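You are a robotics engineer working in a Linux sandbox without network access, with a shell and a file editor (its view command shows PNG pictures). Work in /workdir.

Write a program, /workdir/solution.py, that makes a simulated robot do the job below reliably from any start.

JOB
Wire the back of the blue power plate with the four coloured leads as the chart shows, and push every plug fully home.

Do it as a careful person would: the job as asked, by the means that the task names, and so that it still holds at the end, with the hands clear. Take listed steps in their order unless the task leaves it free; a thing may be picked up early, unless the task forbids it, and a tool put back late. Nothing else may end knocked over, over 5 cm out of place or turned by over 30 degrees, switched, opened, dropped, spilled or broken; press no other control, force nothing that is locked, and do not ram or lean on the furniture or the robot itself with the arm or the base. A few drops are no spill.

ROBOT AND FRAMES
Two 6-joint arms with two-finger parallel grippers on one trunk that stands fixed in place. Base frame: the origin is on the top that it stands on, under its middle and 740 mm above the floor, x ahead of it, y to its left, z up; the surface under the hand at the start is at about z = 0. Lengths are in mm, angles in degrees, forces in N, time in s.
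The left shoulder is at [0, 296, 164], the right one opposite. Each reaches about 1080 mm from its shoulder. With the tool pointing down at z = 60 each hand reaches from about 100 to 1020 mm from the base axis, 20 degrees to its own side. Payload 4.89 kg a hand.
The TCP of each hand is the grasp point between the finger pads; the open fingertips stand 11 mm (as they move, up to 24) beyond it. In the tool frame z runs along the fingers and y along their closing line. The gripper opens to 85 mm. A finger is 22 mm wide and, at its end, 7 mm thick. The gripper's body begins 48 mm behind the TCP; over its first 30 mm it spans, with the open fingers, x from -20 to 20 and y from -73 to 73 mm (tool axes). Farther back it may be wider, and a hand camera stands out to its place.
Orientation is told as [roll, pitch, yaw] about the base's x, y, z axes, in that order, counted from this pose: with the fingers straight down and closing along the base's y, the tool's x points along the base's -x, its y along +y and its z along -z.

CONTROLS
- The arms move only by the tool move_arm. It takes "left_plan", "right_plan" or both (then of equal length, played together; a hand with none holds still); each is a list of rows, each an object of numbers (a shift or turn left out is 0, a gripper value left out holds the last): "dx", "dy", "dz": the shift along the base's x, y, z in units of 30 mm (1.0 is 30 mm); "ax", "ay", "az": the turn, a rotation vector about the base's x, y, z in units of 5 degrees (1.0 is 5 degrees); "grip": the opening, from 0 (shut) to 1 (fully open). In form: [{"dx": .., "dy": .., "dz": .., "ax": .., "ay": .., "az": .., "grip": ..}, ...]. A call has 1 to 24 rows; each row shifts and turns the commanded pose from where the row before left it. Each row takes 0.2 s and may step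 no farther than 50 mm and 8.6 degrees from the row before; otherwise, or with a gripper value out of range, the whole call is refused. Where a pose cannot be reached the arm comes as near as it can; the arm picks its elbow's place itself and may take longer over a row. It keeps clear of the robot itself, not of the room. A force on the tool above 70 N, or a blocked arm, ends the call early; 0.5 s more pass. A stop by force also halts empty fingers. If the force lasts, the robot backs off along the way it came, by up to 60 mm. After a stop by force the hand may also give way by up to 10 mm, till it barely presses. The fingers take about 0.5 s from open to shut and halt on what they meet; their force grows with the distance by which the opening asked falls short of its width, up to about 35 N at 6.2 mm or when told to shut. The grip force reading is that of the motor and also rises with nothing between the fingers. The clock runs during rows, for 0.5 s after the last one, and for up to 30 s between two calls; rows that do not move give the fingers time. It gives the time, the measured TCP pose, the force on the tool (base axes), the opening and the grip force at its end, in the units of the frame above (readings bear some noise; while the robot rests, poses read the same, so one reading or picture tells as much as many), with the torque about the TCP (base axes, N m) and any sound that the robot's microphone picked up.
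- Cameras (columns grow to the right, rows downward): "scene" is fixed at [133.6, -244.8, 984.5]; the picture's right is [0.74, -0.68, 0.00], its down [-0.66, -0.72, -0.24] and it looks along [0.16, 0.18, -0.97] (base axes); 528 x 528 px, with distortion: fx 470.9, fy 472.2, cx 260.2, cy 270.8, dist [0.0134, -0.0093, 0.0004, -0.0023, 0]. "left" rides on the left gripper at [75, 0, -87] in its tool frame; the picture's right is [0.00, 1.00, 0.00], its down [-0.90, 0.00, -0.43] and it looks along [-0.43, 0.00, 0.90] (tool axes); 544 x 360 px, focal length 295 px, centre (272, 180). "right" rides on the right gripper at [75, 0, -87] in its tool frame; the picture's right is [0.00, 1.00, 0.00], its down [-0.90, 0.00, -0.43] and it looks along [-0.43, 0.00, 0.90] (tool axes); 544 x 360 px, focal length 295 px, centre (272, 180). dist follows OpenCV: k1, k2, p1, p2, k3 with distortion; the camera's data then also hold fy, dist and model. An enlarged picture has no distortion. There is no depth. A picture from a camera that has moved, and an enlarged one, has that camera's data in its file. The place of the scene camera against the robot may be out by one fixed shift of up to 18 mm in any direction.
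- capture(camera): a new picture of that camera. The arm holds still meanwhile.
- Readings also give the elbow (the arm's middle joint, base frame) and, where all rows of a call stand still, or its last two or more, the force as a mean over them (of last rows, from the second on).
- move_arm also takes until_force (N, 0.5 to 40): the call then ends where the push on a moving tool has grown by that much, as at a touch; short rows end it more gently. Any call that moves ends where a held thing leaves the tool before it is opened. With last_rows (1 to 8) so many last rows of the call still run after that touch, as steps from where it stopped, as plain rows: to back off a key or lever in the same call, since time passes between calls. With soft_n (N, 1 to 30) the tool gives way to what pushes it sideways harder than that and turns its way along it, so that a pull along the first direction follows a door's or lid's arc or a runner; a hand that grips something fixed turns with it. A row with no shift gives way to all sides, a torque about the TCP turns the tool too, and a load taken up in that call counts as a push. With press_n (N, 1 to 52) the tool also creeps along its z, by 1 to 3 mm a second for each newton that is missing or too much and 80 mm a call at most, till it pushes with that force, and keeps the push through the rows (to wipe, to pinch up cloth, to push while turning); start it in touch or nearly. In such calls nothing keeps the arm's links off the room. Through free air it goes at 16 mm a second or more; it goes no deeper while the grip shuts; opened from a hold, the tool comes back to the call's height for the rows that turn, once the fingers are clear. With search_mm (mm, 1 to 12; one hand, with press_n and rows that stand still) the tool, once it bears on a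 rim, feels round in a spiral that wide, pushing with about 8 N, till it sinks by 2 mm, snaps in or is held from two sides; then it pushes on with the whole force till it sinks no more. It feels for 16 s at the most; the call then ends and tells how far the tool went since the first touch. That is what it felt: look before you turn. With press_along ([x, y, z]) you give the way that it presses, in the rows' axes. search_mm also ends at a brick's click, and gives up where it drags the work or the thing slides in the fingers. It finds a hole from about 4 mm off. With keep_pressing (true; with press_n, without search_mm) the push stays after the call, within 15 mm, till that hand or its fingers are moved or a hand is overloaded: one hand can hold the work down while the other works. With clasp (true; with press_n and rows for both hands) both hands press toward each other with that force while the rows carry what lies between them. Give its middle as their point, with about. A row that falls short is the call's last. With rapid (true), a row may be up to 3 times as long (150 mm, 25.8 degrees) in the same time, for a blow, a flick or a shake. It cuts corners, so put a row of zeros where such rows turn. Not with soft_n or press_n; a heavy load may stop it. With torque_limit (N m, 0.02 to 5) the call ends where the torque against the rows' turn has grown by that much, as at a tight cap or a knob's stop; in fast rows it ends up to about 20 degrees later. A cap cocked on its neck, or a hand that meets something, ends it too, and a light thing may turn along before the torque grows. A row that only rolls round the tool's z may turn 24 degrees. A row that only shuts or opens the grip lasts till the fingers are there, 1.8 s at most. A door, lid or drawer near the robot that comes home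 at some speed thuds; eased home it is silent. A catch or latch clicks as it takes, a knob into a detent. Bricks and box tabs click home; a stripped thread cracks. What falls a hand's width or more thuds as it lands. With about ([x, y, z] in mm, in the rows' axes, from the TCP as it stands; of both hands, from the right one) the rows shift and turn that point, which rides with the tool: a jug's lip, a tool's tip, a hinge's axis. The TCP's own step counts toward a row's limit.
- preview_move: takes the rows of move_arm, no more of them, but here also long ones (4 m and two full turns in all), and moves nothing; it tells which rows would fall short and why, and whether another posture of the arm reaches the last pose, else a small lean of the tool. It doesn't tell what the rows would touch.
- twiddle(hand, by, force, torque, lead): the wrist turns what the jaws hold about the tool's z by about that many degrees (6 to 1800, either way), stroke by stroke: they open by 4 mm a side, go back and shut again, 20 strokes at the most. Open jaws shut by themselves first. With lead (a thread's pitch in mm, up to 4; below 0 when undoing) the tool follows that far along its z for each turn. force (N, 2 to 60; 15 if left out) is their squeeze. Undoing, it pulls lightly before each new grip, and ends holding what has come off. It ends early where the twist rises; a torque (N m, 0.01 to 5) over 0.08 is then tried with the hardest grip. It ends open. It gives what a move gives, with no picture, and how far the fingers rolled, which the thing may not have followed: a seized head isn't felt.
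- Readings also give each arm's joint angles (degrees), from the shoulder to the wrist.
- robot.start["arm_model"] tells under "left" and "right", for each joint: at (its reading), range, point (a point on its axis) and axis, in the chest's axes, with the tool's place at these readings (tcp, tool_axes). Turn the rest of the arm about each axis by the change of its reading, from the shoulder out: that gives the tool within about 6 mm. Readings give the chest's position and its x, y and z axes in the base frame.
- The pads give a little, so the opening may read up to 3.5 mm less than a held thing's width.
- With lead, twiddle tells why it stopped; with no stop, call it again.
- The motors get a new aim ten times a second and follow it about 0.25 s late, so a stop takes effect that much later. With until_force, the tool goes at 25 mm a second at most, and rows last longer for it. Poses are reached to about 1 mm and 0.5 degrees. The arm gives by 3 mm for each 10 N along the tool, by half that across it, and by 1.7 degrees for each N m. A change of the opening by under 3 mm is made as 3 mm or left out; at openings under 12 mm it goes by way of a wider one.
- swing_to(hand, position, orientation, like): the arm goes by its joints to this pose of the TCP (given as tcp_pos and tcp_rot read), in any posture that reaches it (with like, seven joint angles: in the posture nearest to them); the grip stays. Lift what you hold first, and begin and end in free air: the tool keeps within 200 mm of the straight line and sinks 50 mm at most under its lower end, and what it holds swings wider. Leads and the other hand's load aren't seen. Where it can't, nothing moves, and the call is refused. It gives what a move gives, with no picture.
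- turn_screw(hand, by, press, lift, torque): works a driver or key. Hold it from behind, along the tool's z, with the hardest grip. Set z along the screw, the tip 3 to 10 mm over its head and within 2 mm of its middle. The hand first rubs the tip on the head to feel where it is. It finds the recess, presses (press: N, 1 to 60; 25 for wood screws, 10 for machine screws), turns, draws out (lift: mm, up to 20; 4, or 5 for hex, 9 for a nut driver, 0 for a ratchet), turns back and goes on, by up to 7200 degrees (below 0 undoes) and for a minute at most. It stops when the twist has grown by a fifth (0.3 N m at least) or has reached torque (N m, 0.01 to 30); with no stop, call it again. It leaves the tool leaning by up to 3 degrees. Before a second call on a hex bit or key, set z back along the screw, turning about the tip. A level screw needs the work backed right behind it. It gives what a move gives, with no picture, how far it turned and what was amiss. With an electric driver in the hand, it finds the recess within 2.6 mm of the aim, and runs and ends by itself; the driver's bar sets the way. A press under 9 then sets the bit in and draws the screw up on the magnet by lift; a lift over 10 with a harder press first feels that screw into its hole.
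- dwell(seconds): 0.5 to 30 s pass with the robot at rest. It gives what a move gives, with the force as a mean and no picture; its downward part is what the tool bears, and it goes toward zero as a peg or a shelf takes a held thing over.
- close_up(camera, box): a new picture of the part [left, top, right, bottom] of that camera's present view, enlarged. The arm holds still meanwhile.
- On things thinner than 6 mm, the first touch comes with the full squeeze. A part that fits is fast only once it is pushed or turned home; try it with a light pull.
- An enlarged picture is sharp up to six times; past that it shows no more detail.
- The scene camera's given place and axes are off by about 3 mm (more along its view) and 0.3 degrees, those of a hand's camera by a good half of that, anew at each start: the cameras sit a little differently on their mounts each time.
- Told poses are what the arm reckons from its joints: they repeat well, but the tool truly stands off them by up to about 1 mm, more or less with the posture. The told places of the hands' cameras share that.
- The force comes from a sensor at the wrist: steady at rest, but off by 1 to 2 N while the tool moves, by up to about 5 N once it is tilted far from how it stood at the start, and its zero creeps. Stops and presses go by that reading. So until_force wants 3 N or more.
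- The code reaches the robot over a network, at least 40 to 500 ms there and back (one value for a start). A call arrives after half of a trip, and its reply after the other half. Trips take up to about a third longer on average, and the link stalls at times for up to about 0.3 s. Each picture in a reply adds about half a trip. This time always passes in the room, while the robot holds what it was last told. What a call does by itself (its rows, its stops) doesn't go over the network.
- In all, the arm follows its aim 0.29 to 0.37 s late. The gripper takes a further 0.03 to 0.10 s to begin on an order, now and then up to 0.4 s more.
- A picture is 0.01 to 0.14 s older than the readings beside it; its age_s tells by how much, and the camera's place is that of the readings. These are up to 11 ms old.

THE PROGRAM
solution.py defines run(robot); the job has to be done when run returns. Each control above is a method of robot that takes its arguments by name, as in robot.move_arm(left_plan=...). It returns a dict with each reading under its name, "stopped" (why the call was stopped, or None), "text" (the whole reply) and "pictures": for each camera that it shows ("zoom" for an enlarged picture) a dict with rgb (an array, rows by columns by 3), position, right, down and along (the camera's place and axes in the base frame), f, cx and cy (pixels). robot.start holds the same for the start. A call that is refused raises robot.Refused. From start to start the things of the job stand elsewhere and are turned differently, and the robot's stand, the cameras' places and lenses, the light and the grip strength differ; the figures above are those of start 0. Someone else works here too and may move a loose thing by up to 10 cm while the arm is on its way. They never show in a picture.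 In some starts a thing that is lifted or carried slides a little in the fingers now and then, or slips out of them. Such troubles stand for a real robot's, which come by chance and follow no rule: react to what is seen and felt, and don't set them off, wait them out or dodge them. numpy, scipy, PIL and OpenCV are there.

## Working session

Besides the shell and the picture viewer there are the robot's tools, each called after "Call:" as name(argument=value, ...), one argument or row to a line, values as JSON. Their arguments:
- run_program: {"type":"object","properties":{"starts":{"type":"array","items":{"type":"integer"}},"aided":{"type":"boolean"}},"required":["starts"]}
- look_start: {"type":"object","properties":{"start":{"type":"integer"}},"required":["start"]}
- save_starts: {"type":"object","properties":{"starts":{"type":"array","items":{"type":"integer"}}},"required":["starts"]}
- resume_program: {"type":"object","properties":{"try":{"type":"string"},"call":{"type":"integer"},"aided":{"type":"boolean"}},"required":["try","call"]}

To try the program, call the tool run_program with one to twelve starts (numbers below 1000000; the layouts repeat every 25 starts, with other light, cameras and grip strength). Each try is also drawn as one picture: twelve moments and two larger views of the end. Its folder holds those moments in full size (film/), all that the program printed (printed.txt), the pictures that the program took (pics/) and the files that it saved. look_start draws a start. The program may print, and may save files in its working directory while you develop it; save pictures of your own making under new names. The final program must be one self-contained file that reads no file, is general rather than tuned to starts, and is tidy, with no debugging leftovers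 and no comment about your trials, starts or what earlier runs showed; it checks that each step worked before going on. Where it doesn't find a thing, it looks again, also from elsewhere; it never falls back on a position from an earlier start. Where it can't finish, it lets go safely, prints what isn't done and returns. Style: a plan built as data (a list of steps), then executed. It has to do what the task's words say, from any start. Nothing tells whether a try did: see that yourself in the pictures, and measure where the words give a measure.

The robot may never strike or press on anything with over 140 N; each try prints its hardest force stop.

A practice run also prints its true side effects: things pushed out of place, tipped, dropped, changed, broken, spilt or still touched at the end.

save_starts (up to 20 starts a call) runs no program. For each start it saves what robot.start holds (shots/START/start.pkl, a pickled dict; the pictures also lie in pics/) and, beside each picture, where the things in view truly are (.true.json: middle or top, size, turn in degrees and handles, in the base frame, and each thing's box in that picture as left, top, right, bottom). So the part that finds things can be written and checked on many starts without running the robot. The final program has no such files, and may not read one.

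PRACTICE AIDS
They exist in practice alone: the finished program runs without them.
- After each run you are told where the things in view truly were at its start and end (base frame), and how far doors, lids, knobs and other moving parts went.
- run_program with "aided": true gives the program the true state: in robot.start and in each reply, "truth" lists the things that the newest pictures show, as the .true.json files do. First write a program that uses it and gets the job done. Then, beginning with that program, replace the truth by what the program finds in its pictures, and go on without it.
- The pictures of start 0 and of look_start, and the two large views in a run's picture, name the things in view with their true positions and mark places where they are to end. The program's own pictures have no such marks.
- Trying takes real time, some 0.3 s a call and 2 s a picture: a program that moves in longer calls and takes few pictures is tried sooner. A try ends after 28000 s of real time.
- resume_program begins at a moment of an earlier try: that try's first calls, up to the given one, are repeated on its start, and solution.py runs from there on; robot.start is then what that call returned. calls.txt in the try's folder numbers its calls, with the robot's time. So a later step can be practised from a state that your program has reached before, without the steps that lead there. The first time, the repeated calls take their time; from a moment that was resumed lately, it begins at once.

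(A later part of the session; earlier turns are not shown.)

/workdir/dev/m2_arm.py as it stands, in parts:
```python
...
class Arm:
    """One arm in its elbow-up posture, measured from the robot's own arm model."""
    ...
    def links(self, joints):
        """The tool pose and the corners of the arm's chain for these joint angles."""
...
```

View /workdir/v/a.png

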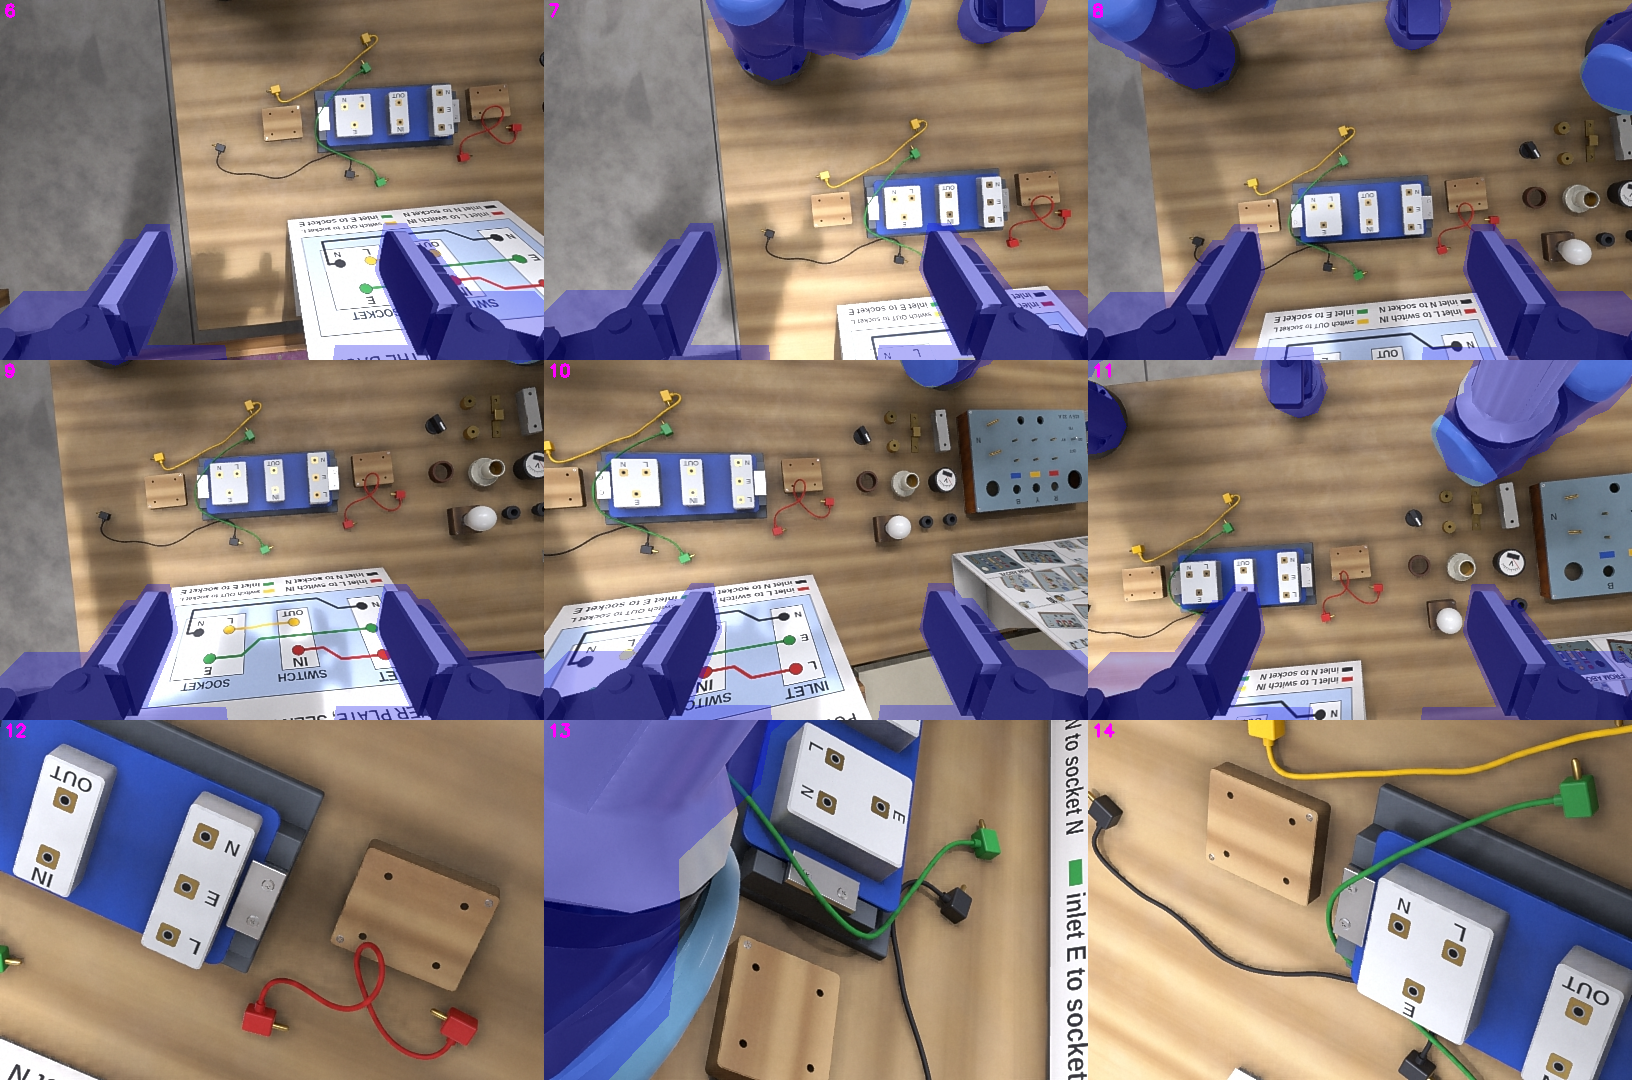

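```bash
cd /workdir/dev && cat > /tmp/q.py <<'E'
from load import *
st=pickle.load(open('../shots/0/start.pkl','rb'))
for h,j in (('left',[-22,8,70,78,90,-22]),('right',[-80,8,70,78,90,-50])):
    a=Arm(st['arm_model'][h],np.array(st['chest position'])); print(h,a.limits.tolist(),a.upper,a.fore,a.offset,a.wrist,a.tool)
    t,c=a.links(j); print(t[:3],c[:,1].max())
for k in range(25):
    T=json.load(open(f'../shots/{k}/pics/000_scene.true.json'))
    T=T if isinstance(T,list) else T.get('things',T)
    p=[t for t in T if 'plate' in t['name']]
    st=pickle.load(open(f'../shots/{k}/start.pkl','rb'))
    print(k,[(t['centre'],t.get('yaw')) for t in p][:1],st['left_tcp_pos'],st['right_tcp_pos'])
E
python3 /tmp/q.py 2>&1 || (cp /tmp/q.py q.py; python3 q.py); grep -v "view" ../runs/010_start0/log.txt | cut -c1-420 | tail -12; cat ../runs/010_start0/printed.txt | cut -c1-600 | tail -20
```

```text
Traceback (most recent call last):
  File "/tmp/q.py", line 1, in <module>
    from load import *
ModuleNotFoundError: No module named 'load'
left [[-170.0, 170.0], [-95.0, 112.0], [2.0, 164.0], [-66.0, 273.0], [-170.0, 170.0], [-175.0, 175.0]] 424.9542469713982 392.01641764286694 134.03496000000004 99.96133000000003 242.03386999999995
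[[ -1.     0.     0.   613.26]
 [  0.     1.    -0.   498.97]
 [ -0.    -0.    -1.   424.29]] 585.7979258524913
right [[-170.0, 170.0], [-95.0, 112.0], [2.0, 164.0], [-66.0, 273.0], [-170.0, 170.0], [-175.0, 175.0]] 425.00367790831234 392.0301259629653 134.01367999999997 100.02219000000001 241.99415999999997
[[  -0.87    0.5     0.    286.21]
 [   0.5     0.87    0.   -931.12]
 [  -0.      0.     -1.    424.38]] -396.72876868556085
0 [([371.0, -103.0, 25.0], -87.0)] [560.5, 32.0, 357.4] [385.2, -464.0, 253.2]
1 [([349.0, 3.0, 25.0], -80.0)] [578.5, 267.2, 291.8] [500.4, -253.2, 255.3]
2 [([374.0, -183.0, 25.0], -85.0)] [384.8, -53.1, 321.0] [496.7, -481.8, 327.4]
3 [] [557.0, 65.8, 259.5] [560.3, -559.7, 300.1]
4 [([390.0, -91.0, 25.0], -85.0)] [558.4, 51.2, 293.4] [585.2, -371.0, 266.2]
5 [([343.0, -85.0, 25.0], -82.0)] [558.4, 53.2, 275.1] [526.5, -367.2, 278.9]
6 [([352.0, -97.0, 25.0], -88.0)] [548.3, 120.4, 291.1] [494.2, -474.8, 306.9]
7 [([345.0, -67.0, 25.0], -81.0)] [548.7, 118.2, 277.3] [591.2, -443.9, 269.2]
8 [] [611.2, 135.5, 261.4] [493.5, -414.6, 276.6]
9 [([366.0, -108.0, 25.0], -106.0)] [554.5, 83.9, 358.4] [523.6, -369.2, 283.9]
10 [] [387.3, -27.6, 334.4] [351.7, -891.8, 337.0]
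11 [] [546.4, 124.2, 340.0] [466.1, -384.0, 268.0]
12 [([336.0, -100.0, 25.0], -92.0)] [548.1, 120.1, 332.8] [543.4, -471.1, 318.5]
13 [([316.0, -118.0, 25.0], -100.0)] [598.6, -20.1, 278.4] [588.6, -464.9, 348.6]
14 [([314.0, -103.0, 25.0], -99.0)] [558.4, 50.1, 316.7] [514.4, -504.5, 321.7]
15 [([357.0, -152.0, 25.0], -89.0)] [560.9, 12.4, 307.6] [192.9, -785.1, 322.7]
16 [] [541.1, 145.7, 305.2] [544.3, -423.5, 283.1]
17 [] [472.1, -44.3, 290.5] [349.3, -904.9, 300.1]
18 [] [620.8, 57.2, 271.6] [528.9, -424.5, 337.6]
19 [] [528.3, 188.7, 256.5] [660.1, -339.5, 272.3]
20 [] [613.7, 204.1, 318.1] [558.3, -235.2, 347.9]
21 [([339.0, -194.0, 25.0], -95.0)] [383.6, -65.9, 324.9] [165.5, -805.7, 333.1]
22 [] [598.2, 152.7, 320.1] [483.9, -355.3, 334.4]
23 [([347.0, -118.0, 25.0], -85.0)] [472.9, -33.1, 266.1] [469.9, -506.7, 261.4]
24 [([374.0, -146.0, 25.0], -86.0)] [388.8, 4.3, 359.7] [522.3, -444.6, 258.3]
s 34.6 [356.0, -110.8, 99.8] [-0.2, -42.3, 90.3] [-0.2, -0.6, -0.4] [0.11, -0.01, -0.06] 14.0 None ['5.28 times; it has an f, cx and cy of its own']
touch 36.9 [356.0, -110.9, 95.4] [-0.1, -42.3, 90.3] [-0.4, -0.1, -0.3] [0.09, -0.03, -0.06] 14.0 stopped in row 7 (right hand): the force on the tool changed by as much as was asked; the commanded pose now lies on the row's line, as far along as the tool got ['stops so far: 1, the hardest at 70 N', "stopped in row 7 (right hand): the force on the tool changed by as much as was asked; the commanded pose now lies on t
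search 43.2 [354.5, -112.8, 84.7] [0.6, -44.8, 89.8] [0.0, -0.6, 0.6] [0.08, -0.04, -0.07] 14.0 stopped in row 3 (right hand): it sank and bears again, or is held from two sides; the commanded pose is now the measured one ['the right tool went since the first touch: [-1.6, -1.8, -10.5]', 'heard: snap', 'stops so far: 1, the hardest at 70 N', 'stopped in row 3 (right hand): it sank and bears again, or is held from two
press 46.1 [354.6, -113.2, 84.2] [0.6, -45.6, 90.0] [-6.3, -2.0, 23.2] [0.33, 0.13, 0.04] 14.0 None ['stops so far: 1, the hardest at 70 N']
press 49.0 [354.5, -113.3, 83.8] [0.7, -46.1, 90.1] [-10.6, -2.7, 35.8] [0.54, 0.2, 0.1] 14.0 None ['stops so far: 1, the hardest at 70 N']
press 51.9 [354.1, -113.8, 82.5] [0.8, -46.4, 90.1] [-12.3, -8.0, 46.1] [0.63, 0.36, 0.2] 14.0 None ['stops so far: 1, the hardest at 70 N']
open 54.4 [354.1, -114.0, 82.5] [1.0, -46.3, 90.0] [-0.3, 0.2, -0.4] [0.03, -0.02, -0.07] 20.3 None ['stops so far: 1, the hardest at 70 N']
55.5 right n=1 err [  0.26   1.17 -13.87] [-1.3  -0.07 -0.47] F [-0.5, -0.1, -0.9] [0.11, -0.02, -0.09] open 20.3 ['stops so far: 1, the hardest at 70 N']
```

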